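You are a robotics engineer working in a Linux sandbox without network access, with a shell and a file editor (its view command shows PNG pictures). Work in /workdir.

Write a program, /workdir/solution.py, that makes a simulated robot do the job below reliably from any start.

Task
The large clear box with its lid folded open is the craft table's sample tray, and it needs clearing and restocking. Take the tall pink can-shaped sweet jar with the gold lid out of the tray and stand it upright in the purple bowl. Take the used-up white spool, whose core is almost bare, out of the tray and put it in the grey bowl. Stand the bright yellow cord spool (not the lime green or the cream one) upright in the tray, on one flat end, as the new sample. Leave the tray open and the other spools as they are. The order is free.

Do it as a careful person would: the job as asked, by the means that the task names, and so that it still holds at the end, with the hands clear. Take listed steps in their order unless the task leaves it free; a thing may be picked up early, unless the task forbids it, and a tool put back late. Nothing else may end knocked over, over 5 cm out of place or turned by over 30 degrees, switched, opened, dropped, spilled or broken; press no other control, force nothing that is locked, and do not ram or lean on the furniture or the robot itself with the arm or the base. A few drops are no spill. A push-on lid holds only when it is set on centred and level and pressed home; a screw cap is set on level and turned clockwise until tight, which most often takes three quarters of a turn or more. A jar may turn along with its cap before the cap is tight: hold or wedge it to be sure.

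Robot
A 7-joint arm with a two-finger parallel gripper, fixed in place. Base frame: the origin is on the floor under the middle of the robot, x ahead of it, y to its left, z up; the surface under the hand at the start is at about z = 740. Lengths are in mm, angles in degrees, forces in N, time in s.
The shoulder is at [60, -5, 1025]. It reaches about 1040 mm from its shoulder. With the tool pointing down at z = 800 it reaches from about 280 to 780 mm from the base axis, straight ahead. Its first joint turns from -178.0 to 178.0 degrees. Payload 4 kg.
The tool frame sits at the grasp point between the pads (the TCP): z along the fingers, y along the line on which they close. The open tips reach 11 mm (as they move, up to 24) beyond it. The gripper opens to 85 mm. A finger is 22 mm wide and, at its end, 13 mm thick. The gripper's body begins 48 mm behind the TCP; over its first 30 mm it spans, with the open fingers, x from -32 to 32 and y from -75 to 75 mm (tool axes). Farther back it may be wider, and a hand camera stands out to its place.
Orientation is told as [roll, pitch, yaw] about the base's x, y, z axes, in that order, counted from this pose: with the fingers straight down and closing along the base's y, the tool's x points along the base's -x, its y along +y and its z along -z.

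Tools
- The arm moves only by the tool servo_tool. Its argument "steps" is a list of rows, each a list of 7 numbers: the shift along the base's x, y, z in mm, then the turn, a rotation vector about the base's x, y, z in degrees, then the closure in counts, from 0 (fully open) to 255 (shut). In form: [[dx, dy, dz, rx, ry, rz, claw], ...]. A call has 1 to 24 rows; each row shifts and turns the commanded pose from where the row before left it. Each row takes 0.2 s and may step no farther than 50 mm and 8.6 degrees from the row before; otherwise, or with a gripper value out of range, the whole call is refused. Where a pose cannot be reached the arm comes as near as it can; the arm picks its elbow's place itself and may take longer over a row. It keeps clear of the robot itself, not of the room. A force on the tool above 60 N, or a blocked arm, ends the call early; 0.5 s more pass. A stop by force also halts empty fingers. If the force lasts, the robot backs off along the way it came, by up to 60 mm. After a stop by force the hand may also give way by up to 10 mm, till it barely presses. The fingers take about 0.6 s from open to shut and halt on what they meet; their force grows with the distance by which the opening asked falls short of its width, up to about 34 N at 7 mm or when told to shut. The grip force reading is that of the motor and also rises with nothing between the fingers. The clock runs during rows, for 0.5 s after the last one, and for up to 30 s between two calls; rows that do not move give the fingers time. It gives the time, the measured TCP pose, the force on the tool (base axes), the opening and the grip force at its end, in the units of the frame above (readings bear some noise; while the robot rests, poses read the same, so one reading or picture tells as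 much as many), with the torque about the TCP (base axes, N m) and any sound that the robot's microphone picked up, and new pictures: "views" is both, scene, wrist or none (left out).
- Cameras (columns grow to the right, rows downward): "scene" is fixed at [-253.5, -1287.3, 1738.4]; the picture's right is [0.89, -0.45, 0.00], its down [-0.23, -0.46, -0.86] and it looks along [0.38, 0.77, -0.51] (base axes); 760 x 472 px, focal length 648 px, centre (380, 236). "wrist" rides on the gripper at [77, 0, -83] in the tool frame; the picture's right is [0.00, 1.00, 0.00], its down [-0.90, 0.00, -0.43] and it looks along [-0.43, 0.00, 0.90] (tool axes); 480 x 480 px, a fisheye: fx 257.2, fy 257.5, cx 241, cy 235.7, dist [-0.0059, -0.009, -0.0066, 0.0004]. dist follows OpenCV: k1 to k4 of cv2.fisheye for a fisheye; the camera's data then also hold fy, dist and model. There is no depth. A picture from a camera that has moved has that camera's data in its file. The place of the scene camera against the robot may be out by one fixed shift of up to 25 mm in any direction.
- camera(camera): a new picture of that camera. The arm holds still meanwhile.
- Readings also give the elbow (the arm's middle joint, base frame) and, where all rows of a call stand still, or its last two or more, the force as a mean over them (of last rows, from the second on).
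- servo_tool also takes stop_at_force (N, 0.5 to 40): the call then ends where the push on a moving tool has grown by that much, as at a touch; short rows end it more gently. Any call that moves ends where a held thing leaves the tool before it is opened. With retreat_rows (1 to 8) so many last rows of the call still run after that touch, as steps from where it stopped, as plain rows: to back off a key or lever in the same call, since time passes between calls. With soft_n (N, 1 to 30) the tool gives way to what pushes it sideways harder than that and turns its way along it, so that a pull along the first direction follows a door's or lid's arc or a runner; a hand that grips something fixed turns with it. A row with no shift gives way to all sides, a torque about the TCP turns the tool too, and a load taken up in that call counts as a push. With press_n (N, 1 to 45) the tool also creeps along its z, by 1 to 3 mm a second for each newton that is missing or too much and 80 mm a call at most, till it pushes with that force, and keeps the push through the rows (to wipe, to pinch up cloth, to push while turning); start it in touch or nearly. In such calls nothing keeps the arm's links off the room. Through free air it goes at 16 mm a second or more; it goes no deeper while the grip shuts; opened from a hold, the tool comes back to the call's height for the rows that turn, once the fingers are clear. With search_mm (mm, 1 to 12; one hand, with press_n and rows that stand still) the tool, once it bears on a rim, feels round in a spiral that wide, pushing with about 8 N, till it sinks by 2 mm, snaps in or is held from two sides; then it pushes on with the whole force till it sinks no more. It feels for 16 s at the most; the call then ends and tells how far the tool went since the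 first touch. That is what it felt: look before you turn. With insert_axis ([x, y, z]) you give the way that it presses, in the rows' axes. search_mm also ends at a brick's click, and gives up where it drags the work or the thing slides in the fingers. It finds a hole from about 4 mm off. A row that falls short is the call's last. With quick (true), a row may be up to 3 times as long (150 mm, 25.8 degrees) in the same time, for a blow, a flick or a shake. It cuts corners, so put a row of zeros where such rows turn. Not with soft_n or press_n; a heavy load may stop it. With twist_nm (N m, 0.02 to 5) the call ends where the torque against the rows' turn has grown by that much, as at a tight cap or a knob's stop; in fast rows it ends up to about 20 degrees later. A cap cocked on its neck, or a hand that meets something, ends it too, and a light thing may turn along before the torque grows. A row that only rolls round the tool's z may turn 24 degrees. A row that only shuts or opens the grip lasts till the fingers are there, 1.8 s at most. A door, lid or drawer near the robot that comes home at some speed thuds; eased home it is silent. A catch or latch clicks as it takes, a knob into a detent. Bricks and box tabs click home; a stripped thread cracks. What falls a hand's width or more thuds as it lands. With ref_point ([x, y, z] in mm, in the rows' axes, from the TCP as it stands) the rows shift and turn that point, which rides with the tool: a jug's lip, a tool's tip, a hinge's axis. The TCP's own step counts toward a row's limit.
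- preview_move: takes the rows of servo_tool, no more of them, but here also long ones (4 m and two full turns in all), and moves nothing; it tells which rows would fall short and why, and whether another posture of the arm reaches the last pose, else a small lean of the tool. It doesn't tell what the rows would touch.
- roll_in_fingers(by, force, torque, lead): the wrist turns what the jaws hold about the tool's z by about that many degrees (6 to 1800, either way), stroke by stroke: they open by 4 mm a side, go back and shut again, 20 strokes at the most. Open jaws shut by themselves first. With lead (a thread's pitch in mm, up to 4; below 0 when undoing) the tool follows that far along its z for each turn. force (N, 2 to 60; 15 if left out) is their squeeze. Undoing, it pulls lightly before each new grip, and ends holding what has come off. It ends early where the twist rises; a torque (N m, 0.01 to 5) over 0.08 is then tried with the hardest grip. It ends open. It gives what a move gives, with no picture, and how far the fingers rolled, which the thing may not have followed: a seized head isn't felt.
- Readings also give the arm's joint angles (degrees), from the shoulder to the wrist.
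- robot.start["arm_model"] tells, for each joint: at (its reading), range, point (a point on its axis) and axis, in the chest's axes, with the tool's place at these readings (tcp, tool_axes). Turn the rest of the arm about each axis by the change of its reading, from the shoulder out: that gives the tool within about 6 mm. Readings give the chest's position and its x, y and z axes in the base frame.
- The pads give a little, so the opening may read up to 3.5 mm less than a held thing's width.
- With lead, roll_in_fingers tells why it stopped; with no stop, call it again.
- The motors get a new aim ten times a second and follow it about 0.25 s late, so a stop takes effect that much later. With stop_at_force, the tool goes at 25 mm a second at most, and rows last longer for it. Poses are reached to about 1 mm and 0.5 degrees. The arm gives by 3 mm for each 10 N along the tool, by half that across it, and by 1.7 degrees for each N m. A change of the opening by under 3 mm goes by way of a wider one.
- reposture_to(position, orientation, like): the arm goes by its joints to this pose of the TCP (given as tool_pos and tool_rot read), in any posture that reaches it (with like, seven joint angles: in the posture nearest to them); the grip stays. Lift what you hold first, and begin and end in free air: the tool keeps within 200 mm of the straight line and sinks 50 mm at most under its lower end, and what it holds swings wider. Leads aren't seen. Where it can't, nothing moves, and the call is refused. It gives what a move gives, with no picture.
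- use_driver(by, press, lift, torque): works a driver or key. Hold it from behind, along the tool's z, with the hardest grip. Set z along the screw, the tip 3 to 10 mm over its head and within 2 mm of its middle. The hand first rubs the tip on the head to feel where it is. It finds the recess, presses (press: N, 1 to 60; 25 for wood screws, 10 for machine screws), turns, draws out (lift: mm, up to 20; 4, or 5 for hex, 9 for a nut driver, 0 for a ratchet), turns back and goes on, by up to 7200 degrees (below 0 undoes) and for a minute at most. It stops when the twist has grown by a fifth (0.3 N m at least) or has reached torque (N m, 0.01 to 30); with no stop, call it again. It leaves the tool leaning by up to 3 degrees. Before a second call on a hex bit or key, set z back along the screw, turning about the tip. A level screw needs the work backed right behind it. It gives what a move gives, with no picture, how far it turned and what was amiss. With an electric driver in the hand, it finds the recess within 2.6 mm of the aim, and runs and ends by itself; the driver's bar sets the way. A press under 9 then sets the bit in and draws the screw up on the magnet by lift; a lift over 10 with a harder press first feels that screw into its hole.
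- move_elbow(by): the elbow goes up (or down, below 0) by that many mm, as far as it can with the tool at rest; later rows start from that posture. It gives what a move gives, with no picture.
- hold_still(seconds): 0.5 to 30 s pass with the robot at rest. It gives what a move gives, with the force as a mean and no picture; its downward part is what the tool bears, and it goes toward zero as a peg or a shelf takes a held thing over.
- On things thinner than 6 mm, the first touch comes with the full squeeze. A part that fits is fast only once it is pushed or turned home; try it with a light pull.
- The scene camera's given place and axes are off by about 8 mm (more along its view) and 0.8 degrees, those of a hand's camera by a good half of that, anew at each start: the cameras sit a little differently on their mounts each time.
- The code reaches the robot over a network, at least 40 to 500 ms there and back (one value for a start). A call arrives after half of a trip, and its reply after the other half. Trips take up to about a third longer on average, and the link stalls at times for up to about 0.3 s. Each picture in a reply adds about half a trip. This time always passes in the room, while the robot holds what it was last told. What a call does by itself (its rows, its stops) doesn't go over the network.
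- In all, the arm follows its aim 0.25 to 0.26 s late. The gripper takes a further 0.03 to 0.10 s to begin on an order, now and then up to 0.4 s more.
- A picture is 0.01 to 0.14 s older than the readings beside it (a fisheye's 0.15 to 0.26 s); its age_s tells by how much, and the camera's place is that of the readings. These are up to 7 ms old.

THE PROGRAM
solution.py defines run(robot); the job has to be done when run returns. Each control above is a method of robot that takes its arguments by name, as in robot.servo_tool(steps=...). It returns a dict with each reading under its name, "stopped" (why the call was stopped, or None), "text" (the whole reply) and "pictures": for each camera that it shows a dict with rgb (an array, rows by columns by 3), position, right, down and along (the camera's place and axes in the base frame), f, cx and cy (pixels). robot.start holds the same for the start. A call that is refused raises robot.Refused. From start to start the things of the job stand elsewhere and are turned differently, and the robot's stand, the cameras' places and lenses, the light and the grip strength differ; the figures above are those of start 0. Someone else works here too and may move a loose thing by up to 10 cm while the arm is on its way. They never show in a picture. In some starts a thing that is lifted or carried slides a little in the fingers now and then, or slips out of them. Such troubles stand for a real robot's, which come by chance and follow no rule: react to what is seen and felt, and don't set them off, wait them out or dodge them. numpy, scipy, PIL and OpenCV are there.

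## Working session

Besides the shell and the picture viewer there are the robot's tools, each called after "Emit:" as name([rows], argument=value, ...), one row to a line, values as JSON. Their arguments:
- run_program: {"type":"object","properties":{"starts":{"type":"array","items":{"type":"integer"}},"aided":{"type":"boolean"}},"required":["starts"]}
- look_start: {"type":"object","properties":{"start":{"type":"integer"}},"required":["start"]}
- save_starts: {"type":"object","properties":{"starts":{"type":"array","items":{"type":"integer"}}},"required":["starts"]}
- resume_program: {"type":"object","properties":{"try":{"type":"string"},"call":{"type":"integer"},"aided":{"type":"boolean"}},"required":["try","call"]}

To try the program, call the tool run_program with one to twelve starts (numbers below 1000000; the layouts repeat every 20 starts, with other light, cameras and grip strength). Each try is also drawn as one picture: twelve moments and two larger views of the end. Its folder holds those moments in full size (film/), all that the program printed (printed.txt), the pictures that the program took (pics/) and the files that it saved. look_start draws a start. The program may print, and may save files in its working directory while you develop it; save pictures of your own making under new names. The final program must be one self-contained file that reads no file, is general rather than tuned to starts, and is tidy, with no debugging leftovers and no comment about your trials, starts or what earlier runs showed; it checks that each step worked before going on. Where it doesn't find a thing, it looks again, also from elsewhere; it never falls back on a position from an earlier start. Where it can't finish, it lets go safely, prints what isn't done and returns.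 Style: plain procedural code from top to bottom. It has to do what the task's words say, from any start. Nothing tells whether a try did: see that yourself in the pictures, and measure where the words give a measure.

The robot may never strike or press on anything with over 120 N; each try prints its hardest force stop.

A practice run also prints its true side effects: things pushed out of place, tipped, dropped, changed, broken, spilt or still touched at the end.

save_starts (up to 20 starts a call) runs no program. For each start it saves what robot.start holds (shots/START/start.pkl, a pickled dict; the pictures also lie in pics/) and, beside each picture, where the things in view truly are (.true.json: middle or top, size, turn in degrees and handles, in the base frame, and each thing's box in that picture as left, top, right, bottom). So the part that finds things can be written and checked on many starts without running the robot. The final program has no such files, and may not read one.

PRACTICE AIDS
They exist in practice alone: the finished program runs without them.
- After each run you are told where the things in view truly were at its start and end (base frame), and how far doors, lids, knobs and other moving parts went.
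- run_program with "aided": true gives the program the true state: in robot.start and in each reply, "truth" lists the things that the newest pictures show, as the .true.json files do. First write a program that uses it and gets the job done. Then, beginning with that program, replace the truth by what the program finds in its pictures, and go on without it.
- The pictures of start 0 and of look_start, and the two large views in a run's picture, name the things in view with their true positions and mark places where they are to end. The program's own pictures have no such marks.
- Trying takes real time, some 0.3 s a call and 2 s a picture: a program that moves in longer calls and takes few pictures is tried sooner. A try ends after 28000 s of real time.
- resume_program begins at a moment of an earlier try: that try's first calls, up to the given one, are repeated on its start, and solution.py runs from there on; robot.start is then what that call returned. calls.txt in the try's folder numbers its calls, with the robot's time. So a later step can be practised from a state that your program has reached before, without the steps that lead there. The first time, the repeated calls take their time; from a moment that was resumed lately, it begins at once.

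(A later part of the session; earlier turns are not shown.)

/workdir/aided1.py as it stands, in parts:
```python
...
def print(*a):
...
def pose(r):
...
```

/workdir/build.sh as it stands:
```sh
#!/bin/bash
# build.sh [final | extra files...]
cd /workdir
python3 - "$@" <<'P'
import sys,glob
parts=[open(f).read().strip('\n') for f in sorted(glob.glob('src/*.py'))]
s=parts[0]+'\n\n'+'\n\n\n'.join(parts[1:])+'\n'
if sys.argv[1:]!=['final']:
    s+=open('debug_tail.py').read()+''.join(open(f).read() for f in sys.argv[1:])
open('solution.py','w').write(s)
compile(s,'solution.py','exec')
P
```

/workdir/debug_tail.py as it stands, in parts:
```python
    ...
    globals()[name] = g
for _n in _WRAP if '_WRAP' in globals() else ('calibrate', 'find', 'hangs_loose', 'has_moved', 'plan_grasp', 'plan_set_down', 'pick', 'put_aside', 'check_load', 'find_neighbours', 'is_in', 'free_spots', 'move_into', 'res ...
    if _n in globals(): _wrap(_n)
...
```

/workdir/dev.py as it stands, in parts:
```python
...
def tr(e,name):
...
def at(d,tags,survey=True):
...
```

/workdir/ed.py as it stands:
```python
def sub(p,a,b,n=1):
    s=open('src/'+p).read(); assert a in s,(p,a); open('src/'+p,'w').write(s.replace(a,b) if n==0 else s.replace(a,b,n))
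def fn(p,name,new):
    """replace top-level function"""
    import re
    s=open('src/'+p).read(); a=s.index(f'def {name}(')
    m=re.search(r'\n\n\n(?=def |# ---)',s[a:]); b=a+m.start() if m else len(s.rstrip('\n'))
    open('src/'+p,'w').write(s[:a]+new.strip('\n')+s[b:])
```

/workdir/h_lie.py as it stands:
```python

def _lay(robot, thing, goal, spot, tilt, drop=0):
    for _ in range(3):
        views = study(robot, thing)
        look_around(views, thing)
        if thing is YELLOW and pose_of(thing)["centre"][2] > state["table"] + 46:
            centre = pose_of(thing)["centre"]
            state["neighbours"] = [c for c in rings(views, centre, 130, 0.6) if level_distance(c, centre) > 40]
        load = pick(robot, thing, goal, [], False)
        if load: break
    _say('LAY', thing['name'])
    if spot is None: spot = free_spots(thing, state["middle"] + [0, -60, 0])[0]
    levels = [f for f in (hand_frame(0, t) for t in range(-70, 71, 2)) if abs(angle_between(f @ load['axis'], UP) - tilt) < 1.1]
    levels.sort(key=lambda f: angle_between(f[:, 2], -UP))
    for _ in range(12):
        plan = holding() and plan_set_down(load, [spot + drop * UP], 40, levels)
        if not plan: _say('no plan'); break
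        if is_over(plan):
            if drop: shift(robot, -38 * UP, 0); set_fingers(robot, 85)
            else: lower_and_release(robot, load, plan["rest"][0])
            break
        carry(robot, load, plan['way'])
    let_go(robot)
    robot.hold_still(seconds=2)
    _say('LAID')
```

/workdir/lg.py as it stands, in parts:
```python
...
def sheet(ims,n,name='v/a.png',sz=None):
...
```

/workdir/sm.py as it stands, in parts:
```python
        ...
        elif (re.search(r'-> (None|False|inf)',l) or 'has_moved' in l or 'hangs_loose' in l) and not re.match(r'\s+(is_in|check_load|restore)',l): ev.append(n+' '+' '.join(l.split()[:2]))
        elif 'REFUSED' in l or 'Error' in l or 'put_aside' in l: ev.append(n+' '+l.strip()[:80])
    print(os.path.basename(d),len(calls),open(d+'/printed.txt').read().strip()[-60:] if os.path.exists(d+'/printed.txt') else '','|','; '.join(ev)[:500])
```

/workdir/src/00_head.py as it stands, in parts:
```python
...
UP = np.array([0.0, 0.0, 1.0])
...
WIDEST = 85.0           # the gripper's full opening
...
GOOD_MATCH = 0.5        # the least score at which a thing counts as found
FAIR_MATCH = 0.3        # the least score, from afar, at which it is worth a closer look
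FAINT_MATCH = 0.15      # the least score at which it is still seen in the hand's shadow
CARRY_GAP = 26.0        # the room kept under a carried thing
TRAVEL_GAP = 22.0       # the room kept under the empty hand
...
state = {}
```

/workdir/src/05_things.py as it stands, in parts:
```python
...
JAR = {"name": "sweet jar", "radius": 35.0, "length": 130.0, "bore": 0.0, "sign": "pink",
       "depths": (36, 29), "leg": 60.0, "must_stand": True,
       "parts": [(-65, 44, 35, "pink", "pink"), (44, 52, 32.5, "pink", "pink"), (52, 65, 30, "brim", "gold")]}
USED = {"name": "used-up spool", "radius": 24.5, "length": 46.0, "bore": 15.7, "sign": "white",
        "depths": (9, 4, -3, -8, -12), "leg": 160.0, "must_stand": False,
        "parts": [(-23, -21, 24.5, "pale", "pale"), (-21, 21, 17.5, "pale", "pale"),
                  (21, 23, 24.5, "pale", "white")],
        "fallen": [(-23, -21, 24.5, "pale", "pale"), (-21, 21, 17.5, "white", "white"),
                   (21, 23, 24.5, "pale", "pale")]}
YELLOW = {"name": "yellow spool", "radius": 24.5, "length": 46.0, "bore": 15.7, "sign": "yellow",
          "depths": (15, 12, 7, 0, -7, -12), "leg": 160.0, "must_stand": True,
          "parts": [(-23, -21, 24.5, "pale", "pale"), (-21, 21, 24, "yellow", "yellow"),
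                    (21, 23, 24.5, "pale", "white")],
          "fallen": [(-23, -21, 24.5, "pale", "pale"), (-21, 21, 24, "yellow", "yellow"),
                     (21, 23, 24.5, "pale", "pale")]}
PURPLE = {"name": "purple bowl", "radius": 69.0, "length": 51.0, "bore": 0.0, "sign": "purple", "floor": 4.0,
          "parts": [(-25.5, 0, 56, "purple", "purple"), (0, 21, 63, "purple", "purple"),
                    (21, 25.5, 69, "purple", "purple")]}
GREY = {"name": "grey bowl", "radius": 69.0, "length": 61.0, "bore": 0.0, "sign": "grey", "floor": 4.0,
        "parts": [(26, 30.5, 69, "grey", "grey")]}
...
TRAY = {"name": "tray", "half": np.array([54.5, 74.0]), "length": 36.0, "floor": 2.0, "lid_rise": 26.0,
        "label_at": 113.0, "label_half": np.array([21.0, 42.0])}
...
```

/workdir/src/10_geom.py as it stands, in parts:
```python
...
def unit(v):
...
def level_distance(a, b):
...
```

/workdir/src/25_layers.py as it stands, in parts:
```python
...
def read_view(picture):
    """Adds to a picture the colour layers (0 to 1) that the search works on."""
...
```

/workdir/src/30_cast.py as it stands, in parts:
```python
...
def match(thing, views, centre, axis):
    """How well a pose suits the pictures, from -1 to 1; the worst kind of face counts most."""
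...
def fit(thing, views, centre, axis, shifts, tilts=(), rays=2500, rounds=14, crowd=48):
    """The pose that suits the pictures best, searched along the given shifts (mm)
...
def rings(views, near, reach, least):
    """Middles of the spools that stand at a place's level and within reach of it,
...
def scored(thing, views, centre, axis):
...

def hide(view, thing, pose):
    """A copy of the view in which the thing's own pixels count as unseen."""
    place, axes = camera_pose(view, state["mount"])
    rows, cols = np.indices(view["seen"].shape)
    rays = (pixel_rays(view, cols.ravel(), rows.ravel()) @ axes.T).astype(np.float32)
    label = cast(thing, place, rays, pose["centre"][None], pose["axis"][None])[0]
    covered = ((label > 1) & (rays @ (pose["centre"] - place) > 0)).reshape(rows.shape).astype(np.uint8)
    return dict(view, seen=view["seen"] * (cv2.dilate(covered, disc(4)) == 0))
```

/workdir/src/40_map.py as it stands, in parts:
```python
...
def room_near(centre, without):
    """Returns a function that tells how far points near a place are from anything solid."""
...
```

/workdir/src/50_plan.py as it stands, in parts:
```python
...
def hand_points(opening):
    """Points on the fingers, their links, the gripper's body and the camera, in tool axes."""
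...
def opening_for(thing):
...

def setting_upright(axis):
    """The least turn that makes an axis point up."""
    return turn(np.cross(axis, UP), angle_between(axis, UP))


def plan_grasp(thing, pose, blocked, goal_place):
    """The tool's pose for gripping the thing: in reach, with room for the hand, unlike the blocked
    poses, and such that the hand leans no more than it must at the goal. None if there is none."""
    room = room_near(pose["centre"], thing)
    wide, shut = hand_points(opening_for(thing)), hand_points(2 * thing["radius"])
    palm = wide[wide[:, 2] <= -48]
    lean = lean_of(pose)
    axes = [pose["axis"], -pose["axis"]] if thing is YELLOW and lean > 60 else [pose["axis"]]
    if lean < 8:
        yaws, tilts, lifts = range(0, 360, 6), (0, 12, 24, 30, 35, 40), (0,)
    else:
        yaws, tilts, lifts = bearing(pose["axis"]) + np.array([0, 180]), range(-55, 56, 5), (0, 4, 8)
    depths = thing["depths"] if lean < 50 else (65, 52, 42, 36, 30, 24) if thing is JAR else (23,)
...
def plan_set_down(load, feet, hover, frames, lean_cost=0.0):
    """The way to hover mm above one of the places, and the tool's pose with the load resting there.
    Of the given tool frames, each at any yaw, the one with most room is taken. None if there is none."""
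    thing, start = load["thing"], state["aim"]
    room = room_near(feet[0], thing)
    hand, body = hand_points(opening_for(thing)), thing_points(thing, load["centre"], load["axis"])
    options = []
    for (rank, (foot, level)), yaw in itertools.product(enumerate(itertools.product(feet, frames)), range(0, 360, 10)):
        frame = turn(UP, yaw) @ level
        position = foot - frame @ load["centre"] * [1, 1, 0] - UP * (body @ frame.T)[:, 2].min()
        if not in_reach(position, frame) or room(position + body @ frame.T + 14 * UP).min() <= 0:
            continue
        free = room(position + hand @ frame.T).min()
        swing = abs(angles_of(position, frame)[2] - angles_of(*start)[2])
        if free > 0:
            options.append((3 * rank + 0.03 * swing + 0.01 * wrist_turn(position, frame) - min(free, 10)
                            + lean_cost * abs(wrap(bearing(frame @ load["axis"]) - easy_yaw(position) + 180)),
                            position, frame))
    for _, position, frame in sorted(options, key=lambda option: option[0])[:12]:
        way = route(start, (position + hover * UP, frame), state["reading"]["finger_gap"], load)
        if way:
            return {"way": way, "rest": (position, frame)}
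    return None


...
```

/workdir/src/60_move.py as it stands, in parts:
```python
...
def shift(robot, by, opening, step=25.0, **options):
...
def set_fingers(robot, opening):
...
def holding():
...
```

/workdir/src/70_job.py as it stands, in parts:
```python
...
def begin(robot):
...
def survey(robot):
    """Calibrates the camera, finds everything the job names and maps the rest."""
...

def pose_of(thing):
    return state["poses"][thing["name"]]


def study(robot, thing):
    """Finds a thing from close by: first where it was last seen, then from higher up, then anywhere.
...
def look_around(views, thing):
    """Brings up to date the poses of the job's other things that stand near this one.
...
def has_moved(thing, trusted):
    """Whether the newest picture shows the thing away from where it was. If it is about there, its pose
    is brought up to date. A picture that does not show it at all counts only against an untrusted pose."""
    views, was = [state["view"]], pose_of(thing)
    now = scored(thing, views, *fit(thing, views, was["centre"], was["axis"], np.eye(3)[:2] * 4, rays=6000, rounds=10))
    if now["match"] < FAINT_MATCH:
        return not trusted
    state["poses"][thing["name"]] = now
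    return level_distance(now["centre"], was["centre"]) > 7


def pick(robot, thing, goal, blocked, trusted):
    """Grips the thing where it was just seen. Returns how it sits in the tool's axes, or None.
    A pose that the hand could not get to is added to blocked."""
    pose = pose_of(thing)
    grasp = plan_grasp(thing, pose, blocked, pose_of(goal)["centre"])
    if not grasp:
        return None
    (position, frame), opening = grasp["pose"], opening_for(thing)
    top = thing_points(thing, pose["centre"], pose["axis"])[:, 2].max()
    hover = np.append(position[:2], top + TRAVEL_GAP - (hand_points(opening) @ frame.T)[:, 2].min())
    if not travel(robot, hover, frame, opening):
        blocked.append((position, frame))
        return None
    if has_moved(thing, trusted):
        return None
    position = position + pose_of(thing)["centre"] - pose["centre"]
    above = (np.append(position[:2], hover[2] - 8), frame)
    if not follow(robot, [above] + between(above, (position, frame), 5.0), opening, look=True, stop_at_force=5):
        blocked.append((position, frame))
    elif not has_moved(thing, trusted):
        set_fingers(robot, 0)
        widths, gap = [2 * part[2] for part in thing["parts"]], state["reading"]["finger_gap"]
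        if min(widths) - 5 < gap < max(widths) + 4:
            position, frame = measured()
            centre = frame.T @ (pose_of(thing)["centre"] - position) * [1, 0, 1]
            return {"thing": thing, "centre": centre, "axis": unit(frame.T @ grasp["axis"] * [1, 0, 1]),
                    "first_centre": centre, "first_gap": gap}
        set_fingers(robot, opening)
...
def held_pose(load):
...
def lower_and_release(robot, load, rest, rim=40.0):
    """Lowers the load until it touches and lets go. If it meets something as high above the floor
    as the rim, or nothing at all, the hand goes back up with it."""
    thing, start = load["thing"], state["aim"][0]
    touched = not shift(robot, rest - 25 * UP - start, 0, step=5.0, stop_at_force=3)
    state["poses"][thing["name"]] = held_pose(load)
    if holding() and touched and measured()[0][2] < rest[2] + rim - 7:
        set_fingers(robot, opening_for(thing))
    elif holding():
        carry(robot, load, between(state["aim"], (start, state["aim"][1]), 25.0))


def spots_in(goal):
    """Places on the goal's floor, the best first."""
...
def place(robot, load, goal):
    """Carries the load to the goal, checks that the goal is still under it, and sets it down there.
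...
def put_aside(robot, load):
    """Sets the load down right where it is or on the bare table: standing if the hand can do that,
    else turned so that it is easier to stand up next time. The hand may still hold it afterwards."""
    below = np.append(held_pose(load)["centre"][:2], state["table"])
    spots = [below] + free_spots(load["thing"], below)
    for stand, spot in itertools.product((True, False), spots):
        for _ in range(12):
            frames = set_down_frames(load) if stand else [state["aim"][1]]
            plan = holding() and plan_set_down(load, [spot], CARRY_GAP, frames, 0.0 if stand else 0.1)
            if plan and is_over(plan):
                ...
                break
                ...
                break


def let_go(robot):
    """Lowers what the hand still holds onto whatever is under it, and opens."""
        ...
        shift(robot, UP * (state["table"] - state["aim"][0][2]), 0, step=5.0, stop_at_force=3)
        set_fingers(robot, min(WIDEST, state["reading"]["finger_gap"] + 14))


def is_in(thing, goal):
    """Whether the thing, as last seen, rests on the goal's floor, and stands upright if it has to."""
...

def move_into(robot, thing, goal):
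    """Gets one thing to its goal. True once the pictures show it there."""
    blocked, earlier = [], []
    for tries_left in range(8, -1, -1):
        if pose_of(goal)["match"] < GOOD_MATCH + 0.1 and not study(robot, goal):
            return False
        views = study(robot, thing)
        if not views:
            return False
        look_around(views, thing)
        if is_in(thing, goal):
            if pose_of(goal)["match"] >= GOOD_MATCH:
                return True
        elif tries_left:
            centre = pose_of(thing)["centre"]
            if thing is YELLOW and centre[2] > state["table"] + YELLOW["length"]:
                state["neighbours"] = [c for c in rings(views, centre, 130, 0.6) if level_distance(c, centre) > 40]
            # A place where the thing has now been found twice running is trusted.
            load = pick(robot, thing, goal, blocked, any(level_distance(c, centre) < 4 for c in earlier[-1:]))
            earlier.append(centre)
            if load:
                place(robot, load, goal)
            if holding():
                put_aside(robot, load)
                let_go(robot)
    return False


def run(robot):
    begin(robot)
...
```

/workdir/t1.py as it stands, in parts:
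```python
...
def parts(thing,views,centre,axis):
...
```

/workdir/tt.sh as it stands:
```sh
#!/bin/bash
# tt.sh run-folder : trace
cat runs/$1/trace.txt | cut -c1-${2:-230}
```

```bash
cd /workdir && ./tt.sh 011_start7 170 | sed -n '/LAY/,$p' | cut -c1-130 | grep -v 'plan_set_down' | head -150
```

```text
LAY used-up spool
  free_spots used-up -> ([520,-110,742],[450,-110,742],[690,-120,742],[590,-120,742])  
#39P  297,76,806 0,0,-162 g49    |used-up 299,77,791 t0
#40P  409,-20,863 0,30,-117 g49    |used-up 412,-12,850 t30
#41P  523,-120,838 0,60,-70 g49    |used-up 518,-107,832 t60
#42  523,-119,800 0,60,-70 g49    |used-up 518,-107,794 t60
#43  523,-120,801 0,60,-70 g85    |used-up 505,-73,763 t0
#44 hold_ 523,-120,801 0,60,-70 g85   
LAID
#45  464,-181,930 0,10,176 g85   
#46P  460,-186,938 0,6,167 g85   
#47P  500,-10,938 0,6,167 g85   
  find used-up -> {[504,-73,764] UP 0.86}  
  is_in used-up grey -> False  
  plan_grasp used-up -> {([504,-73,778],rpy[0, 0, 168]) UP}  
#48P  502,-72,828 0,0,168 g65   
#49P  502,-72,780 0,0,168 g65   
#50  502,-72,779 0,0,168 g49   
  pick used-up grey -> {[2,0,15] [0.0,0.0,-1.0]}  
#51P  503,-72,807 0,0,168 g49    |used-up 505,-73,791 t0
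#52P  443,-197,868 0,0,168 g49    |used-up 446,-198,852 t0
  find grey -> {[413,-270,773] UP 0.97}  
#53P  410,-267,868 0,0,168 g49    |used-up 413,-268,852 t0
  find grey -> {[414,-270,773] UP 0.94}  
#54  412,-268,783 0,0,168 g49 STOP row 19: the force on the tool   |used-up 414,-268,767 t0
#55  412,-268,783 0,0,168 g65   
#56  383,-289,878 0,1,158 g65   
#57P  339,-324,937 0,2,143 g85   
#58P  448,-181,937 0,2,143 g85   
  find used-up -> {[413,-268,769] UP 0.92}  
  find grey -> {[413,-269,773] UP 0.95}  
  is_in used-up grey -> True  
  move_into used-up grey -> True  [12s]
#59P  737,45,937 0,36,-169 g85   
#60P  701,221,938 0,36,-169 g85   
  find yellow -> {[880,164,810] UP 0.87}  
  plan_grasp yellow -> {([880,164,818],rpy[0, 30, 180]) UP}  
#61P  880,164,877 0,30,-180 g65   
#62P  881,165,819 0,30,-180 g65   
#63  882,165,820 0,30,180 g49   
  pick yellow tray -> {[-6,0,8] [0.5,-0.0,-0.87]}  
LAY yellow spool
  free_spots yellow -> ([520,-110,742],[450,-110,742],[690,-120,742],[590,-120,742])  
#64P  881,164,878 0,30,180 g49    |cord 882,164,866 t0
#65P  769,78,948 0,10,-180 g49    |cord 766,78,937 t20
#66P  647,-18,929 0,-13,-180 g49    |cord 640,-17,921 t43
#67P  530,-110,862 0,-34,-180 g49    |cord 520,-110,857 t64
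#68  530,-110,823 0,-34,-180 g49    |cord 520,-110,818 t64
#69  530,-110,824 0,-34,-180 g85    |cord 609,-115,763 t180
#70 hold_ 530,-110,824 0,-34,-180 g85   
LAID
#71P  505,-14,937 0,6,166 g85   
#72P  465,-188,938 0,5,166 g85   
  find yellow -> {[608,-115,764] UP 0.87}  
#73P  517,-187,938 0,15,168 g85   
#74P  553,-10,937 0,15,168 g85   
  find yellow -> {[608,-115,764] UP 0.83}  
  is_in yellow tray -> False  
  plan_grasp yellow -> {([608,-115,772],rpy[0, 0, 168]) UP}  
#75P  610,-115,827 0,0,168 g65   
#76P  610,-115,772 0,0,168 g65   
#77  610,-115,772 0,0,168 g49   
  pick yellow tray -> {[-2,0,8] [0.0,-0.0,-1.0]}  
#78P  609,-115,829 0,0,168 g49    |cord 609,-114,819 t180
#79P  487,-39,862 0,0,168 g49    |cord 486,-39,853 t180
#80P  370,33,849 0,0,168 g49    |cord 369,33,839 t180
  find tray -> {0.00 1.18 [320,60,760]}  
#81P  323,60,836 0,0,168 g49    |cord 323,60,827 t180
  find tray -> {-0.50 1.35 [320,59,760]}  
#82  324,60,774 0,0,168 g49 STOP row 15: the force on the tool   |cord 323,60,765 t180
#83  324,60,774 0,0,168 g64   
#84  325,26,874 0,0,178 g64   
#85P  326,-29,937 0,0,-167 g85   
#86P  285,145,937 0,0,-167 g85   
  find yellow -> {[322,60,766] UP 0.88}  
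  find tray -> {0.00 2.00 [320,59,760]}  
  is_in yellow tray -> True  
  move_into yellow tray -> True  [21s]
#87P  287,144,937 0,0,-167 g85   
#88P  327,-31,937 0,0,-167 g85   
  find yellow -> {[322,60,767] UP 0.88}  
  find tray -> {0.00 1.97 [319,59,760]}  
  plan_grasp yellow -> {([322,60,775],rpy[0, 0, -168]) UP}  
#89P  321,61,829 0,0,-168 g65   
#90P  322,60,775 0,0,-168 g65   
  has_moved yellow -> True  
#91  321,60,830 0,0,-168 g65   
  pick yellow tray -> None  
#92  324,14,902 0,0,-168 g65   
#93P  327,-31,938 0,0,-167 g84   
#94P  287,145,937 0,0,-167 g84   
  find yellow -> {[322,60,766] UP 0.88}  
  find tray -> {0.00 1.96 [320,59,760]}  
  plan_grasp yellow -> {([322,60,774],rpy[0, 0, -168]) UP}  
#95P  321,60,828 0,0,-168 g65   
#96P  322,60,774 0,0,-168 g65   
  has_moved yellow -> True  
#97  322,60,829 0,0,-168 g65   
  pick yellow tray -> None  
#98  324,14,901 0,0,-168 g65   
#99P  326,-32,937 0,0,-167 g85   
#100P  287,145,937 0,0,-167 g85   
  find yellow -> {[322,60,766] UP 0.88}  
  find tray -> {0.00 1.98 [319,59,760]}  
  plan_grasp yellow -> {([322,60,774],rpy[0, 0, -168]) UP}  
#101P  321,60,829 0,0,-168 g65   
#102P  321,60,774 0,0,-168 g65   
  has_moved yellow -> True  
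#103  321,60,829 0,0,-168 g65   
  pick yellow tray -> None  
LAY yellow spool
Traceback (most recent call last):
  File "solution.py", line 1377, in run
    try: (_TEST if '_TEST' in globals() else _run)(_Proxy(robot))
         ~~~~~~~~~~~~~~~~~~~~~~~~~~~~~~~~~~~~~~~~~^^^^^^^^^^^^^^^
  File "solution.py", line 1414, in _TEST
    _lay(robot, YELLOW, TRAY, spots_in(TRAY)[0], 62, 28)
    ~~~~^^^^^^^^^^^^^^^^^^^^^^^^^^^^^^^^^^^^^^^^^^^^^^^^
  File "solution.py", line 1393, in _lay
    levels = [f for f in (hand_frame(0, t) for t in range(-70, 71, 2)) if abs(angle_between(f @ load['axis'], UP) - tilt) < 1.1]
                                                                                                ~~~~^^^^^^^^
TypeError: 'NoneType' object is not subscriptable
```

```bash
cd /workdir && cat > t9.py <<'E'
from t1 import *
o=[]
for d,tag,c,th in (('011_start7',90,[322,60,767.],YELLOW),('011_start7',76,[608,-115,764.],YELLOW),('011_start7',49,[504,-73,764.],USED),('011_start7',89,[322,60,767.],YELLOW)):
    c=np.array(c);V=at(d,[tag]);v=V[0]
    p=scored(th,V,*fit(th,V,c,UP,np.eye(3)[:2]*4,rays=6000,rounds=10));print(d,tag,p,parts(th,V,p['centre'],UP),parts(th,V,c,UP))
    o+=[v['rgb'],(np.dstack([v['yellow'],v['white'],v['seen']*.5])*255).astype(np.uint8)]
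sheet(o,4,sz=400)
E
python3 t9.py
```

```text
011_start7 90 {'centre': array([322.31,  59.58, 767.  ]), 'axis': array([0., 0., 1.]), 'match': np.float64(-0.1691042480019112)} {'bore': (1.0, 0.25), 'halo': (0.98, 0.4), 'pale': (0.85, 0.05), 'white': (-0.83, 0.36), 'yellow': (0.8, 0.34)} {'bore': (1.0, 0.25), 'halo': (0.97, 0.4), 'pale': (0.89, 0.05), 'white': (-0.83, 0.36), 'yellow': (0.79, 0.34)}
011_start7 76 {'centre': array([ 607.85, -115.18,  764.  ]), 'axis': array([0., 0., 1.]), 'match': np.float64(0.5255992127211805)} {'bore': (1.0, 0.25), 'halo': (0.98, 0.47), 'pale': (0.82, 0.05), 'white': (0.25, 0.36), 'yellow': (0.95, 0.35)} {'bore': (1.0, 0.25), 'halo': (0.98, 0.47), 'pale': (0.76, 0.05), 'white': (0.25, 0.36), 'yellow': (0.95, 0.35)}
011_start7 49 {'centre': array([503.49, -73.03, 764.  ]), 'axis': array([0., 0., 1.]), 'match': np.float64(0.5350718692629001)} {'bore': (1.0, 0.28), 'halo': (1.0, 0.5), 'pale': (0.95, 0.32), 'white': (0.27, 0.4)} {'bore': (1.0, 0.28), 'halo': (0.98, 0.49), 'pale': (0.91, 0.32), 'white': (0.26, 0.41)}
011_start7 89 {'centre': array([322.56,  59.58, 767.  ]), 'axis': array([0., 0., 1.]), 'match': np.float64(0.9191054156491536)} {'bore': (0.98, 0.32), 'halo': (0.99, 0.53), 'pale': (0.8, 0.03), 'white': (0.89, 0.46), 'yellow': (0.93, 0.2)} {'bore': (0.96, 0.32), 'halo': (0.99, 0.52), 'pale': (0.83, 0.03), 'white': (0.84, 0.46), 'yellow': (0.93, 0.2)}
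```

View /workdir/v/a.png

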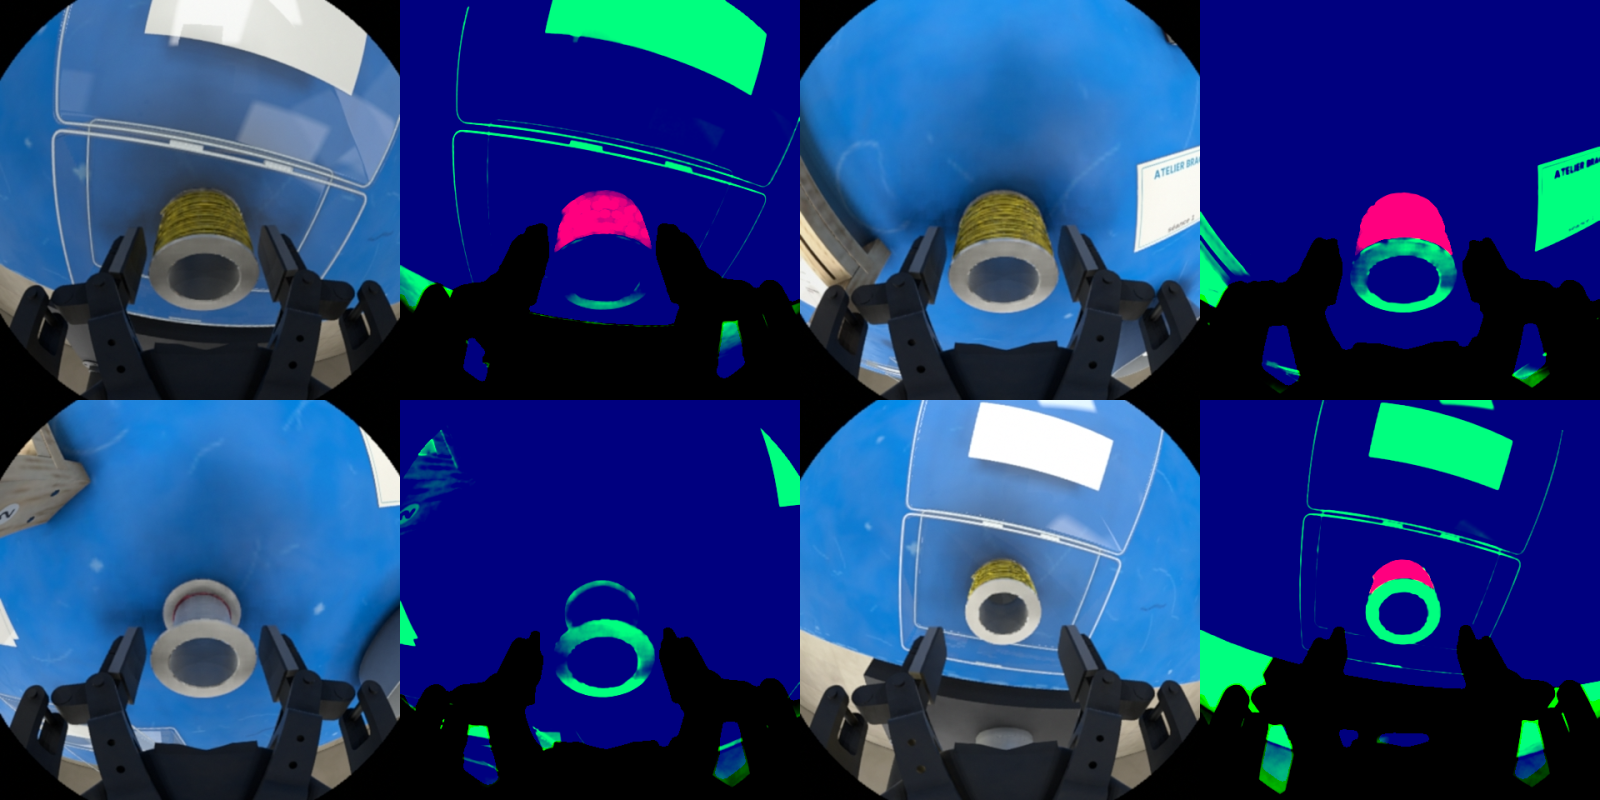

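```bash
cd /workdir && python3 - <<'E'
from ed import *
sub('70_job.py','''    views, was = [state["view"]], pose_of(thing)
''','''    view, was = state["view"], pose_of(thing)
    views = [dict(view, white=np.maximum(view["white"], 0.75 * view["pale"]))]      # the hand shades what is white
''')
sub('70_job.py','''    elif not has_moved(thing, trusted):''','''    elif trusted or not has_moved(thing, False):''')
sub('70_job.py','''    if now["match"] < FAINT_MATCH:''','''    if now["match"] < FAIR_MATCH:''')
sub('00_head.py','''FAINT_MATCH = 0.15      # the least score at which it is still seen in the hand's shadow
''','')
sub('00_head.py','''the least score, from afar, at which it is worth a closer look''','''the same from afar or in the hand's shadow''')
E
cat > t9.py <<'E'
from t1 import *
import re
NM={'sweet':JAR,'used-up':USED,'yellow':YELLOW};TN={'sweet':'sealed fruit drop jar','used-up':'used-up cord spool','yellow':'cord spool'}
for d in ('011_start7','010_start6','008_start10','007_start1','007_start4'):
    T=open(f'runs/{d}/trace.txt').read().splitlines();L=log(d);at(d,[L[-1]['tag']])
    for i,l in enumerate(T):
        m=re.match(r'\s+find (sweet|used-up|yellow) -> \{\[(.*?)\] (UP|\[.*?\])',l)
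        if m: state['poses'][NM[m[1]]['name']]=dict(centre=np.array(eval(m[2]),float),axis=UP if m[3]=='UP' else unit(eval(m[3])))
        m=re.match(r'\s+plan_grasp (\S+)',l)
        if m:
            th=NM[m[1]];out=[]
            for x in T[i+1:i+8]:
                if x.lstrip().startswith('pick'): break
                k=re.match(r'#(\d+)P',x)
                if k:
                    e=get(L,k[1]);state['view']=read_view(e['pics']['wrist']);was=pose_of(th)
                    r=has_moved(th,False);now=pose_of(th);t=tr(e,TN[m[1]])
                    out.append(f"#{k[1]} {r} m{now.get('match',-9):.2f} d{level_distance(now['centre'],was['centre']):.1f} true{level_distance(np.array(t[0]['centre']),was['centre']) if t else -1:.0f}")
            print(d,m[1],out)
E
python3 t9.py
```

```text
011_start7 sweet ['#8 False m0.78 d0.7 true0', '#9 False m0.90 d0.2 true1']
011_start7 used-up ['#26 True m-9.00 d0.0 true62']
011_start7 used-up ['#30 False m0.81 d0.7 true1', '#31 False m0.64 d0.2 true1']
011_start7 used-up ['#36 False m0.75 d1.5 true0', '#37 False m0.66 d0.2 true2']
011_start7 used-up ['#48 False m0.79 d0.5 true1', '#49 False m0.78 d0.4 true1']
011_start7 yellow ['#61 False m0.96 d1.0 true2', '#62 False m0.82 d0.4 true1']
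011_start7 yellow ['#75 False m0.92 d0.2 true1', '#76 False m0.76 d0.3 true1']
011_start7 yellow ['#89 False m0.95 d0.7 true1', '#90 False m0.64 d0.1 true1']
011_start7 yellow ['#95 False m0.96 d0.5 true1', '#96 False m0.66 d0.3 true1']
011_start7 yellow ['#101 False m0.96 d0.6 true1', '#102 False m0.66 d0.3 true1']
010_start6 sweet ['#8 False m0.79 d0.4 true1', '#9 False m0.89 d1.0 true1']
010_start6 used-up ['#22 False m0.83 d0.7 true0', '#23 False m0.83 d0.4 true1']
010_start6 used-up ['#31 False m0.80 d1.9 true1', '#32 False m0.80 d0.5 true1']
010_start6 yellow ['#45 False m0.95 d1.0 true2', '#46 False m0.80 d0.3 true1']
010_start6 yellow ['#51 False m0.94 d0.7 true1', '#52 False m0.81 d0.3 true2']
010_start6 yellow ['#60 False m0.94 d1.0 true2', '#61 False m0.79 d0.3 true2']
010_start6 yellow ['#66 False m0.95 d1.3 true2', '#67 False m0.80 d0.6 true1']
010_start6 sweet ['#81 False m0.79 d0.7 true1', '#82 False m0.91 d0.6 true0']
010_start6 sweet ['#100 False m0.87 d1.6 true1', '#101 False m0.88 d2.2 true1']
008_start10 sweet ['#8 False m0.79 d0.6 true1', '#9 False m0.89 d0.5 true1']
008_start10 used-up ['#22 False m0.85 d1.9 true1', '#23 False m0.75 d0.7 true1']
008_start10 used-up ['#36 True m-9.00 d0.0 true75']
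008_start10 used-up ['#42 False m0.93 d0.6 true2', '#43 False m0.88 d0.8 true2']
008_start10 used-up ['#52 True m-9.00 d0.0 true6']
008_start10 used-up ['#56 True m-9.00 d0.0 true11']
008_start10 used-up ['#60 True m-9.00 d0.0 true11']
008_start10 used-up ['#64 True m-9.00 d0.0 true18', '#65 True m-9.00 d0.0 true18']
008_start10 used-up []
008_start10 yellow ['#76 False m0.95 d1.6 true2', '#77 False m0.83 d0.8 true1']
008_start10 yellow ['#85 False m0.95 d1.3 true3', '#86 False m0.83 d0.2 true2']
008_start10 yellow ['#94 False m0.94 d1.0 true2', '#95 False m0.84 d0.6 true1']
008_start10 yellow ['#103 False m0.93 d1.6 true2', '#104 False m0.83 d0.9 true2']
008_start10 yellow ['#112 False m0.95 d2.1 true2', '#113 False m0.85 d1.4 true2']
008_start10 yellow ['#121 False m0.93 d1.2 true1', '#122 False m0.85 d0.4 true1']
008_start10 yellow ['#130 False m0.96 d1.0 true2', '#131 False m0.85 d0.7 true1']
008_start10 yellow ['#140 False m0.94 d1.7 true1', '#141 False m0.80 d0.2 true2']
008_start10 used-up []
008_start10 used-up []
008_start10 used-up []
008_start10 used-up []
008_start10 used-up []
008_start10 used-up []Traceback (most recent call last):
  File "/workdir/t9.py", line 16, in <module>
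    e=get(L,k[1]);state['view']=read_view(e['pics']['wrist']);was=pose_of(th)
                                                                  ~~~~~~~^^^^
  File "/workdir/src/70_job.py", line 53, in pose_of
    return state["poses"][thing["name"]]
           ~~~~~~~~~~~~~~^^^^^^^^^^^^^^^
KeyError: 'sweet jar'
```

```bash
cd /workdir && python3 - <<'E'
s=open('/workdir/h_lie.py').read()
s=s.replace("load = pick(robot, thing, goal, [], False)","state['poses']['far'] = {'centre': np.array([950., 0, 760])}\n        load = pick(robot, thing, {'name': 'far'} if tilt > 50 else goal, [], False)")
open('/workdir/h_lie.py','w').write(s)
E
cat > h1.py <<'E'

def _TEST(robot):
    begin(robot); survey(robot)
    move_into(robot, JAR, PURPLE)
    _lay(robot, USED, GREY, None, 64)
    move_into(robot, USED, GREY)
    _lay(robot, YELLOW, TRAY, None, 68)
    move_into(robot, YELLOW, TRAY)
    _lay(robot, YELLOW, TRAY, spots_in(TRAY)[0], 72, 16)
    move_into(robot, YELLOW, TRAY)
    _lay(robot, USED, GREY, spots_in(GREY)[0], 72, 50)
    move_into(robot, USED, GREY)
    shift(robot, UP * 100, state["opening"])
E
./build.sh h_lie.py h1.py && echo ok
```

```text
ok
```

Emit:
run_program(starts=[8], aided=true)

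```text
start 8: the program ran to its end; ended at 566 s after 163 calls; force stops 0; side effects: spool yellow was dropped, not set down; picture: runs/012_start8/film.png
truly, at the start (base frame, mm): sealed fruit drop jar middle [320.0, 93.0, 807.0], turned -90.0 degrees; kit bowl middle [324.0, 434.0, 765.0], turned 22.0 degrees; used-up cord spool middle [320.0, 17.0, 765.0], turned -90.0 degrees; slop bowl middle [439.0, -234.0, 770.0], turned -35.0 degrees; cord spool middle [882.0, 165.0, 808.0], turned -90.0 degrees; card box middle [320.0, 60.0, 758.0], turned -90.0 degrees; card box lid middle [432.0, 60.0, 783.0], turned to 170.0 degrees (shut 0.0, open 170.0); first jig outer clip lever middle [641.0, 440.0, 829.0], turned to -2.0 degrees (shut -2.0, open 24.0); letter clip middle [656.0, 430.0, 839.0], turned -34.0 degrees
truly, at the end (base frame, mm): sealed fruit drop jar middle [324.0, 433.0, 809.0], turned -90.0 degrees; kit bowl middle [324.0, 434.0, 765.0], turned 22.0 degrees; used-up cord spool middle [423.0, -227.0, 767.0], turned -168.0 degrees; slop bowl middle [439.0, -234.0, 770.0], turned -35.0 degrees; cord spool middle [341.0, 38.0, 765.0], turned -174.0 degrees; card box middle [319.0, 54.0, 758.0], turned -89.0 degrees; second jig outer clip lever middle [595.0, -10.0, 829.0], turned to -2.0 degrees (shut -2.0, open 24.0); letter clip middle [612.0, -5.0, 839.0], turned 15.0 degrees; card box lid middle [431.0, 55.0, 783.0], turned to 170.0 degrees (shut 0.0, open 170.0); workshop card middle [600.0, -260.0, 740.0], turned -85.0 degrees; bracelet jig middle [696.0, 18.0, 784.0], turned 15.0 degrees; rubber stamp middle [730.0, -270.0, 775.0], turned -84.0 degrees; second jig sliding post middle [727.0, 27.0, 784.0], slid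 to 0.0 (shut 0.0, open 140.0); workshop card middle [585.0, -400.0, 740.0], turned -97.0 degrees; second jig inner clip lever middle [781.0, 41.0, 829.0], turned to -2.0 degrees (shut -2.0, open 24.0); second jig wing nut middle [755.0, 34.0, 787.0], turned to 0.0 degrees (shut 0.0, open 180.0)
truly, parts that move: card box lid turns from 0 (shut) to 170 (open) degrees: 170 at the start, 170 to 170 on the way, 170 at the end; first jig outer clip lever turns from -2 (shut) to 24 (open) degrees: -2 at the start, -2 to -2 on the way, -2 at the end; second jig outer clip lever turns from -2 (shut) to 24 (open) degrees: -2 at the start, -2 to -2 on the way, -2 at the end; second jig sliding post slides from 0 (shut) to 140 (open) mm: 0 at the start, 0 to 0 on the way, 0 at the end; second jig inner clip lever turns from -2 (shut) to 24 (open) degrees: -2 at the start, -2 to -2 on the way, -2 at the end; second jig wing nut turns from 0 (shut) to 180 (open) degrees: 0 at the start, 0 to 0 on the way, 0 at the end; first jig sliding post slides from 0 (shut) to 140 (open) mm: 0 at the start, 0 to 0 on the way, 0 at the end; red pliers arm turns from 0 (shut) to 10 (open) degrees: -0 at the start, -0 to -0 on the way, -0 at the end
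```

```bash
cd /workdir && ./tt.sh 012_start8 170 | sed -n '/LAY/,$p' | cut -c1-110 | grep -v 'plan_set_down' | grep -v '^#[0-9P]* .* g8[456] *$' | head -150
```

```text
LAY used-up spool
  free_spots used-up -> ([530,-100,742],[700,-120,742],[460,-90,742],[600,-120,742])  
#37P  311,87,839 0,40,132 g49    |used-up 311,86,809 t1
#38P  418,-6,878 0,11,131 g49    |used-up 409,4,851 t29
#39P  545,-120,827 0,-24,130 g49    |used-up 528,-99,813 t64
#40  547,-120,786 0,-24,130 g49 STOP row 11: the force on the tool   |used-up 529,-99,774 t68
#41  547,-120,786 0,-24,130 g66    |used-up 539,-104,765 t90
#42 hold_ 547,-120,786 0,-24,130 g66   
LAID
#43  510,-149,883 0,-10,148 g66   
  find used-up -> {[538,-105,767] [0.65,-0.76,0.0] 0.75}  
  find grey -> {[438,-234,773] UP 0.90}  
  is_in used-up grey -> False  
  plan_grasp used-up -> {([538,-105,771],rpy[0, 0, 131]) [0.65,-0.76,0.0]}  
#46P  538,-105,831 0,0,131 g65   
#47P  538,-103,769 0,0,131 g65   
#48  538,-103,769 0,0,131 g33   
  pick used-up grey -> {[-2,0,3] [1.0,0.0,-0.0]}  
  free_spots used-up -> ([537,-102,742],[607,-122,742],[697,-122,742],[467,-92,742])  
#49  538,-103,769 0,0,131 g33 STOP row 2: the force on the tool   
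#50  538,-103,769 0,0,131 g66   
  put_aside  -> None  
#51  506,-140,883 0,3,148 g66   
  find used-up -> {[538,-104,767] [-0.66,0.75,0.0] 0.74}  
  find grey -> {[439,-234,773] UP 0.96}  
  is_in used-up grey -> False  
  plan_grasp used-up -> {([538,-104,771],rpy[0, 0, 131]) [-0.66,0.75,0.0]}  
#54P  538,-105,831 0,0,131 g65   
#55P  537,-102,771 0,0,131 g65   
#56  537,-103,772 0,0,131 g33   
  pick used-up grey -> {[0,0,5] [-1.0,0.0,-0.0]}  
  free_spots used-up -> ([538,-104,742],[608,-124,742],[688,-124,742],[468,-94,742])  
#57  537,-104,772 0,0,131 g33 STOP row 2: the force on the tool    |used-up 538,-105,764 t90
#58  537,-104,772 0,0,131 g66   
  put_aside  -> None  
#59  525,-57,882 0,4,148 g66   
  find used-up -> {[537,-106,767] [-0.66,0.75,0.0] 0.72}  
  find grey -> {[439,-234,773] UP 0.96}  
  is_in used-up grey -> False  
  plan_grasp used-up -> {([537,-106,771],rpy[0, 0, 131]) [-0.66,0.75,0.0]}  
#62P  537,-105,830 0,0,131 g65   
#63P  538,-104,770 0,0,131 g65   
#64  538,-104,770 0,0,131 g33   
  pick used-up grey -> {[0,0,3] [-1.0,0.0,0.0]}  
  free_spots used-up -> ([538,-104,742],[698,-124,742],[608,-124,742],[468,-94,742])  
#65  538,-104,770 0,0,131 g33 STOP row 2: the force on the tool   
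#66  537,-105,770 0,0,131 g66   
  put_aside  -> None  
#67  527,-60,884 0,4,148 g66   
  find used-up -> {[538,-106,767] [0.66,-0.75,0.0] 0.72}  
  find grey -> {[439,-234,773] UP 0.96}  
  is_in used-up grey -> False  
  plan_grasp used-up -> {([538,-106,771],rpy[0, 0, 131]) [0.66,-0.75,0.0]}  
#70P  538,-106,832 0,0,132 g65   
#71P  537,-105,770 0,0,132 g65   
#72  537,-105,770 0,0,132 g33    |used-up 538,-107,765 t91
  pick used-up grey -> {[0,0,3] [1.0,0.0,0.0]}  
  free_spots used-up -> ([537,-105,742],[607,-125,742],[687,-125,742],[467,-95,742])  
#73  537,-105,770 0,0,132 g33 STOP row 2: the force on the tool   
#74  537,-105,770 0,0,132 g66   
  put_aside  -> None  
#75  506,-142,884 0,3,149 g66   
  find used-up -> {[537,-107,767] [-0.66,0.75,0.0] 0.73}  
  find grey -> {[439,-234,773] UP 0.91}  
  is_in used-up grey -> False  
  plan_grasp used-up -> {([537,-107,771],rpy[0, 0, 132]) [-0.66,0.75,0.0]}  
#78P  536,-108,831 0,0,131 g65   
#79P  536,-105,770 0,0,131 g65   
#80  536,-105,771 0,0,131 g32   
  pick used-up grey -> {[1,0,4] [-1.0,0.0,0.0]}  
  free_spots used-up -> ([537,-106,742],[607,-126,742],[687,-126,742],[467,-96,742])  
#81  537,-105,770 0,0,131 g32 STOP row 2: the force on the tool   
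#82  537,-105,770 0,0,131 g66   
  put_aside  -> None  
#83  525,-59,884 0,4,149 g66   
  find used-up -> {[537,-108,767] [0.66,-0.75,0.0] 0.72}  
  find grey -> {[439,-234,773] UP 0.90}  
  is_in used-up grey -> False  
  plan_grasp used-up -> {([537,-108,771],rpy[0, 0, 131]) [0.66,-0.75,0.0]}  
#86P  536,-107,831 0,0,131 g65   
#87P  537,-107,771 0,0,131 g65   
#88  537,-107,771 0,0,131 g33   
  pick used-up grey -> {[0,0,4] [1.0,0.0,-0.0]}  
  free_spots used-up -> ([537,-106,742],[607,-126,742],[687,-126,742],[467,-96,742])  
#89  537,-107,771 0,0,131 g33 STOP row 2: the force on the tool   
#90  537,-107,771 0,0,131 g65   
  put_aside  -> None  
#91  506,-145,882 0,4,148 g65   
  find used-up -> {[537,-108,767] [-0.66,0.75,0.0] 0.75}  
  find grey -> {[439,-234,773] UP 0.95}  
  is_in used-up grey -> False  
  plan_grasp used-up -> {([537,-108,771],rpy[0, 0, 131]) [-0.66,0.75,0.0]}  
#94P  536,-108,832 0,0,131 g65   
#95P  535,-106,771 0,0,131 g65   
#96  535,-106,772 0,0,131 g33   
  pick used-up grey -> {[1,0,5] [-1.0,0.0,0.0]}  
  free_spots used-up -> ([536,-107,742],[606,-127,742],[686,-127,742],[466,-97,742])  
#97  536,-106,771 0,0,131 g33 STOP row 2: the force on the tool    |used-up 537,-108,764 t90
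#98  535,-105,771 0,0,131 g66    |used-up 538,-107,765 t90
  put_aside  -> None  
#99  524,-59,882 0,4,148 g66   
  find used-up -> {[537,-107,767] [-0.67,0.74,0.0] 0.69}  
  find grey -> {[439,-234,773] UP 0.96}  
  is_in used-up grey -> False  
  plan_grasp used-up -> {([537,-107,771],rpy[0, 0, 132]) [-0.67,0.74,0.0]}  
#102P  538,-107,830 0,0,132 g65   
#103P  538,-106,769 0,0,132 g65   
#104  538,-106,770 0,0,132 g33   
  pick used-up grey -> {[-1,0,3] [-1.0,-0.0,0.0]}  
  free_spots used-up -> ([537,-106,742],[607,-126,742],[687,-126,742],[467,-96,742])  
#105  538,-106,769 0,0,132 g33 STOP row 2: the force on the tool   
#106  538,-105,770 0,0,132 g66   
  put_aside  -> None  
#107  506,-142,883 0,4,149 g66   
  find used-up -> {[537,-107,767] [0.68,-0.73,0.0] 0.71}  
  find grey -> {[439,-234,773] UP 0.96}  
  is_in used-up grey -> False  
  move_into used-up grey -> False  [49s]
  find yellow -> {[881,164,810] UP 0.69}  [8s]
  plan_grasp yellow -> {([881,164,818],rpy[0, 30, 180]) UP}  
#112P  881,164,876 0,30,180 g65   
#113P  881,164,817 0,30,180 g65   
#114  881,164,818 0,30,180 g49   
  pick yellow {far} -> {[-5,0,7] [0.5,-0.0,-0.87]}  
LAY yellow spool
  free_spots yellow -> ([700,-120,742],[430,-90,742],[530,-30,742],[630,-110,742])  
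no plan
#115  882,164,818 0,30,180 g49 STOP row 3: the force on the tool   
#116  882,165,818 0,30,180 g64   
#117 hold_ 882,165,818 0,30,180 g64   
LAID
#118  807,102,908 0,33,-174 g64   
  find yellow -> {[882,164,810] UP 0.72}  
  is_in yellow tray -> False  
  plan_grasp yellow -> {([882,164,818],rpy[0, 30, 180]) UP}  
#121P  881,162,874 0,30,-180 g66   
#122P  881,163,818 0,30,-180 g66   
#123  881,163,819 0,30,-180 g49    |cord 883,163,808 t0
  pick yellow tray -> {[-3,0,8] [0.5,0.0,-0.87]}  
#124P  881,164,845 0,30,-180 g49    |cord 883,164,834 t0
#125P  740,138,837 0,30,165 g49    |cord 743,138,827 t0
#126P  599,112,817 0,30,148 g49    |cord 600,111,807 t0
#127P  459,86,860 0,30,134 g49    |cord 460,85,850 t1
  find tray -> {0.00 1.54 [320,60,760]}  
#128P  320,61,836 0,30,123 g49    |cord 320,59,825 t1
  find tray -> {0.00 2.47 [319,60,760]}  
#129  318,61,775 0,30,123 g49 STOP row 15: the force on the tool   |cord 319,60,765 t0
#130  319,62,775 0,30,123 g66   
#131  320,62,846 0,30,123 g66   
#132  318,61,1003 0,30,124 g66   
```

```bash
cd /workdir && ./tt.sh 012_start8 170 | sed -n '/^#133/,$p' | cut -c1-110 | grep -v '^#[0-9P]* .* g8[456] *$' | head -70
```

```text
#133 repos 283,145,1002 0,0,-167 g66   
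  find yellow -> {[319,59,766] UP 0.86}  
  find tray -> {0.00 2.30 [320,59,760]}  
  is_in yellow tray -> True  
  move_into yellow tray -> True  [18s]
  find yellow -> {[319,59,767] UP 0.84}  
  find tray -> {0.00 2.47 [320,59,760]}  
  plan_grasp yellow -> {([319,59,775],rpy[0, 24, -24]) UP}  
#138  319,59,835 0,24,-26 g65   
#139P  318,58,832 0,24,-24 g65   
#140P  320,59,774 0,24,-24 g65   
#141  320,59,774 0,24,-24 g49   
  pick yellow {far} -> {[-3,0,6] [0.4,-0.0,-0.92]}  
LAY yellow spool
  plan_set_down  -> {([319,66,792],rpy[0, -48, -80])}  
#142P  321,58,799 0,24,-24 g49    |cord 320,59,789 t0
#143P  319,65,832 0,-48,-80 g0 STOP row 17: the held thing left t   |cord 341,38,765 t0 |card 319,54,758 t0
no plan
#144 hold_ 319,65,832 0,-48,-80 g0   
LAID
#145  302,107,894 0,-22,-128 g0   
  find yellow -> {[341,37,767] UP 0.83}  
  find tray -> {0.00 2.47 [319,53,760]}  
  is_in yellow tray -> True  
  move_into yellow tray -> True  
  find used-up -> {[537,-107,767] [-0.67,0.74,0.0] 0.75}  
  find grey -> {[439,-234,773] UP 0.91}  
  plan_grasp used-up -> {([537,-107,775],rpy[0, -20, 132]) [-0.67,0.74,0.0]}  
#153P  537,-106,834 0,-20,132 g65   
#154P  537,-106,774 0,-20,132 g65   
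#155  538,-106,775 0,-20,132 g33   
  pick used-up {far} -> {[2,0,8] [-0.94,0.0,0.34]}  
LAY used-up spool
  plan_set_down  -> {([441,-237,834],rpy[0, -38, 130])}  
#156P  536,-106,823 0,-20,132 g33    |used-up 537,-107,813 t90
#157P  441,-238,874 0,-38,130 g33    |used-up 439,-236,864 t108
#158  439,-238,834 0,-38,130 g33    |used-up 438,-236,824 t108
#159  439,-238,834 0,-38,130 g85    |used-up 423,-227,767 t180
LAID
  find used-up -> {[422,-228,769] UP 0.82}  
  find grey -> {[438,-234,773] UP 0.96}  
  is_in used-up grey -> True  
  move_into used-up grey -> True  
```

```bash
cd /workdir && python3 - <<'E'
from ed import *
sub('50_plan.py','''def setting_upright(axis):''','''def releasing():
    """The opening that frees what the fingers hold now."""
    return min(WIDEST, state["reading"]["finger_gap"] + 16)


def setting_upright(axis):''')
sub('50_plan.py','hand, body = hand_points(opening_for(thing)), thing_points','hand, body = hand_points(releasing()), thing_points')
sub('70_job.py','''        set_fingers(robot, opening_for(thing))
    elif holding():''','''        set_fingers(robot, releasing())
    elif holding():''')
sub('70_job.py','set_fingers(robot, min(WIDEST, state["reading"]["finger_gap"] + 14))','set_fingers(robot, releasing())')
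fn('70_job.py','move_into','''def move_into(robot, thing, goal):
    """Gets one thing to its goal. True once the pictures show it there."""
    blocked, earlier, fell = [], [], False
    for tries_left in range(8, -1, -1):
        if pose_of(goal)["match"] < GOOD_MATCH + 0.1 and not study(robot, goal):
            return False
        views = study(robot, thing)
        if not views:
            return False
        look_around(views, thing)
        centre = pose_of(thing)["centre"]
        # A thing that fell into its place is gripped again and set down properly, if the hand has room.
        reseat = fell and tries_left and len(blocked) < 2 and plan_grasp(thing, blocked, goal)
        if is_in(thing, goal) and not reseat:
            if pose_of(goal)["match"] >= GOOD_MATCH:
                return True
        elif tries_left:
            if thing is YELLOW and centre[2] > state["table"] + YELLOW["length"]:
                state["neighbours"] = [c for c in rings(views, centre, 130, 0.6) if level_distance(c, centre) > 40]
            # A place where the thing has now been found twice running is trusted.
            load = pick(robot, thing, goal, blocked, any(level_distance(c, centre) < 4 for c in earlier[-1:]))
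            earlier.append(centre)
            if load:
                place(robot, load, goal)
                put_aside(robot, load)
                let_go(robot)
                fell = state["opening"] == 0
    return False
''')
sub('70_job.py','''    below = np.append(held_pose(load)["centre"][:2], state["table"])
''','''    if not holding():
        return
    below = np.append(held_pose(load)["centre"][:2], state["table"])
''')
sub('70_job.py','plan_grasp(thing, pose, blocked, pose_of(goal)["centre"])','plan_grasp(thing, blocked, goal)')
sub('50_plan.py','def plan_grasp(thing, pose, blocked, goal_place):','def plan_grasp(thing, blocked, goal):')
sub('50_plan.py','''    room = room_near(pose["centre"], thing)
''','''    pose, goal_place = pose_of(thing), pose_of(goal)["centre"]
    room = room_near(pose["centre"], thing)
''')
s=open('src/70_job.py').read()
f='''def pose_of(thing):
    return state["poses"][thing["name"]]


'''
open('src/70_job.py','w').write(s.replace(f,''))
sub('30_cast.py','def hide(view',f+'def hide(view')
E
sed -i "s/'put_aside', //" debug_tail.py; sed -i "s/ or 'put_aside' in l/ or 'free_spots' in l/" sm.py
./build.sh && echo ok
```

```text
ok
```

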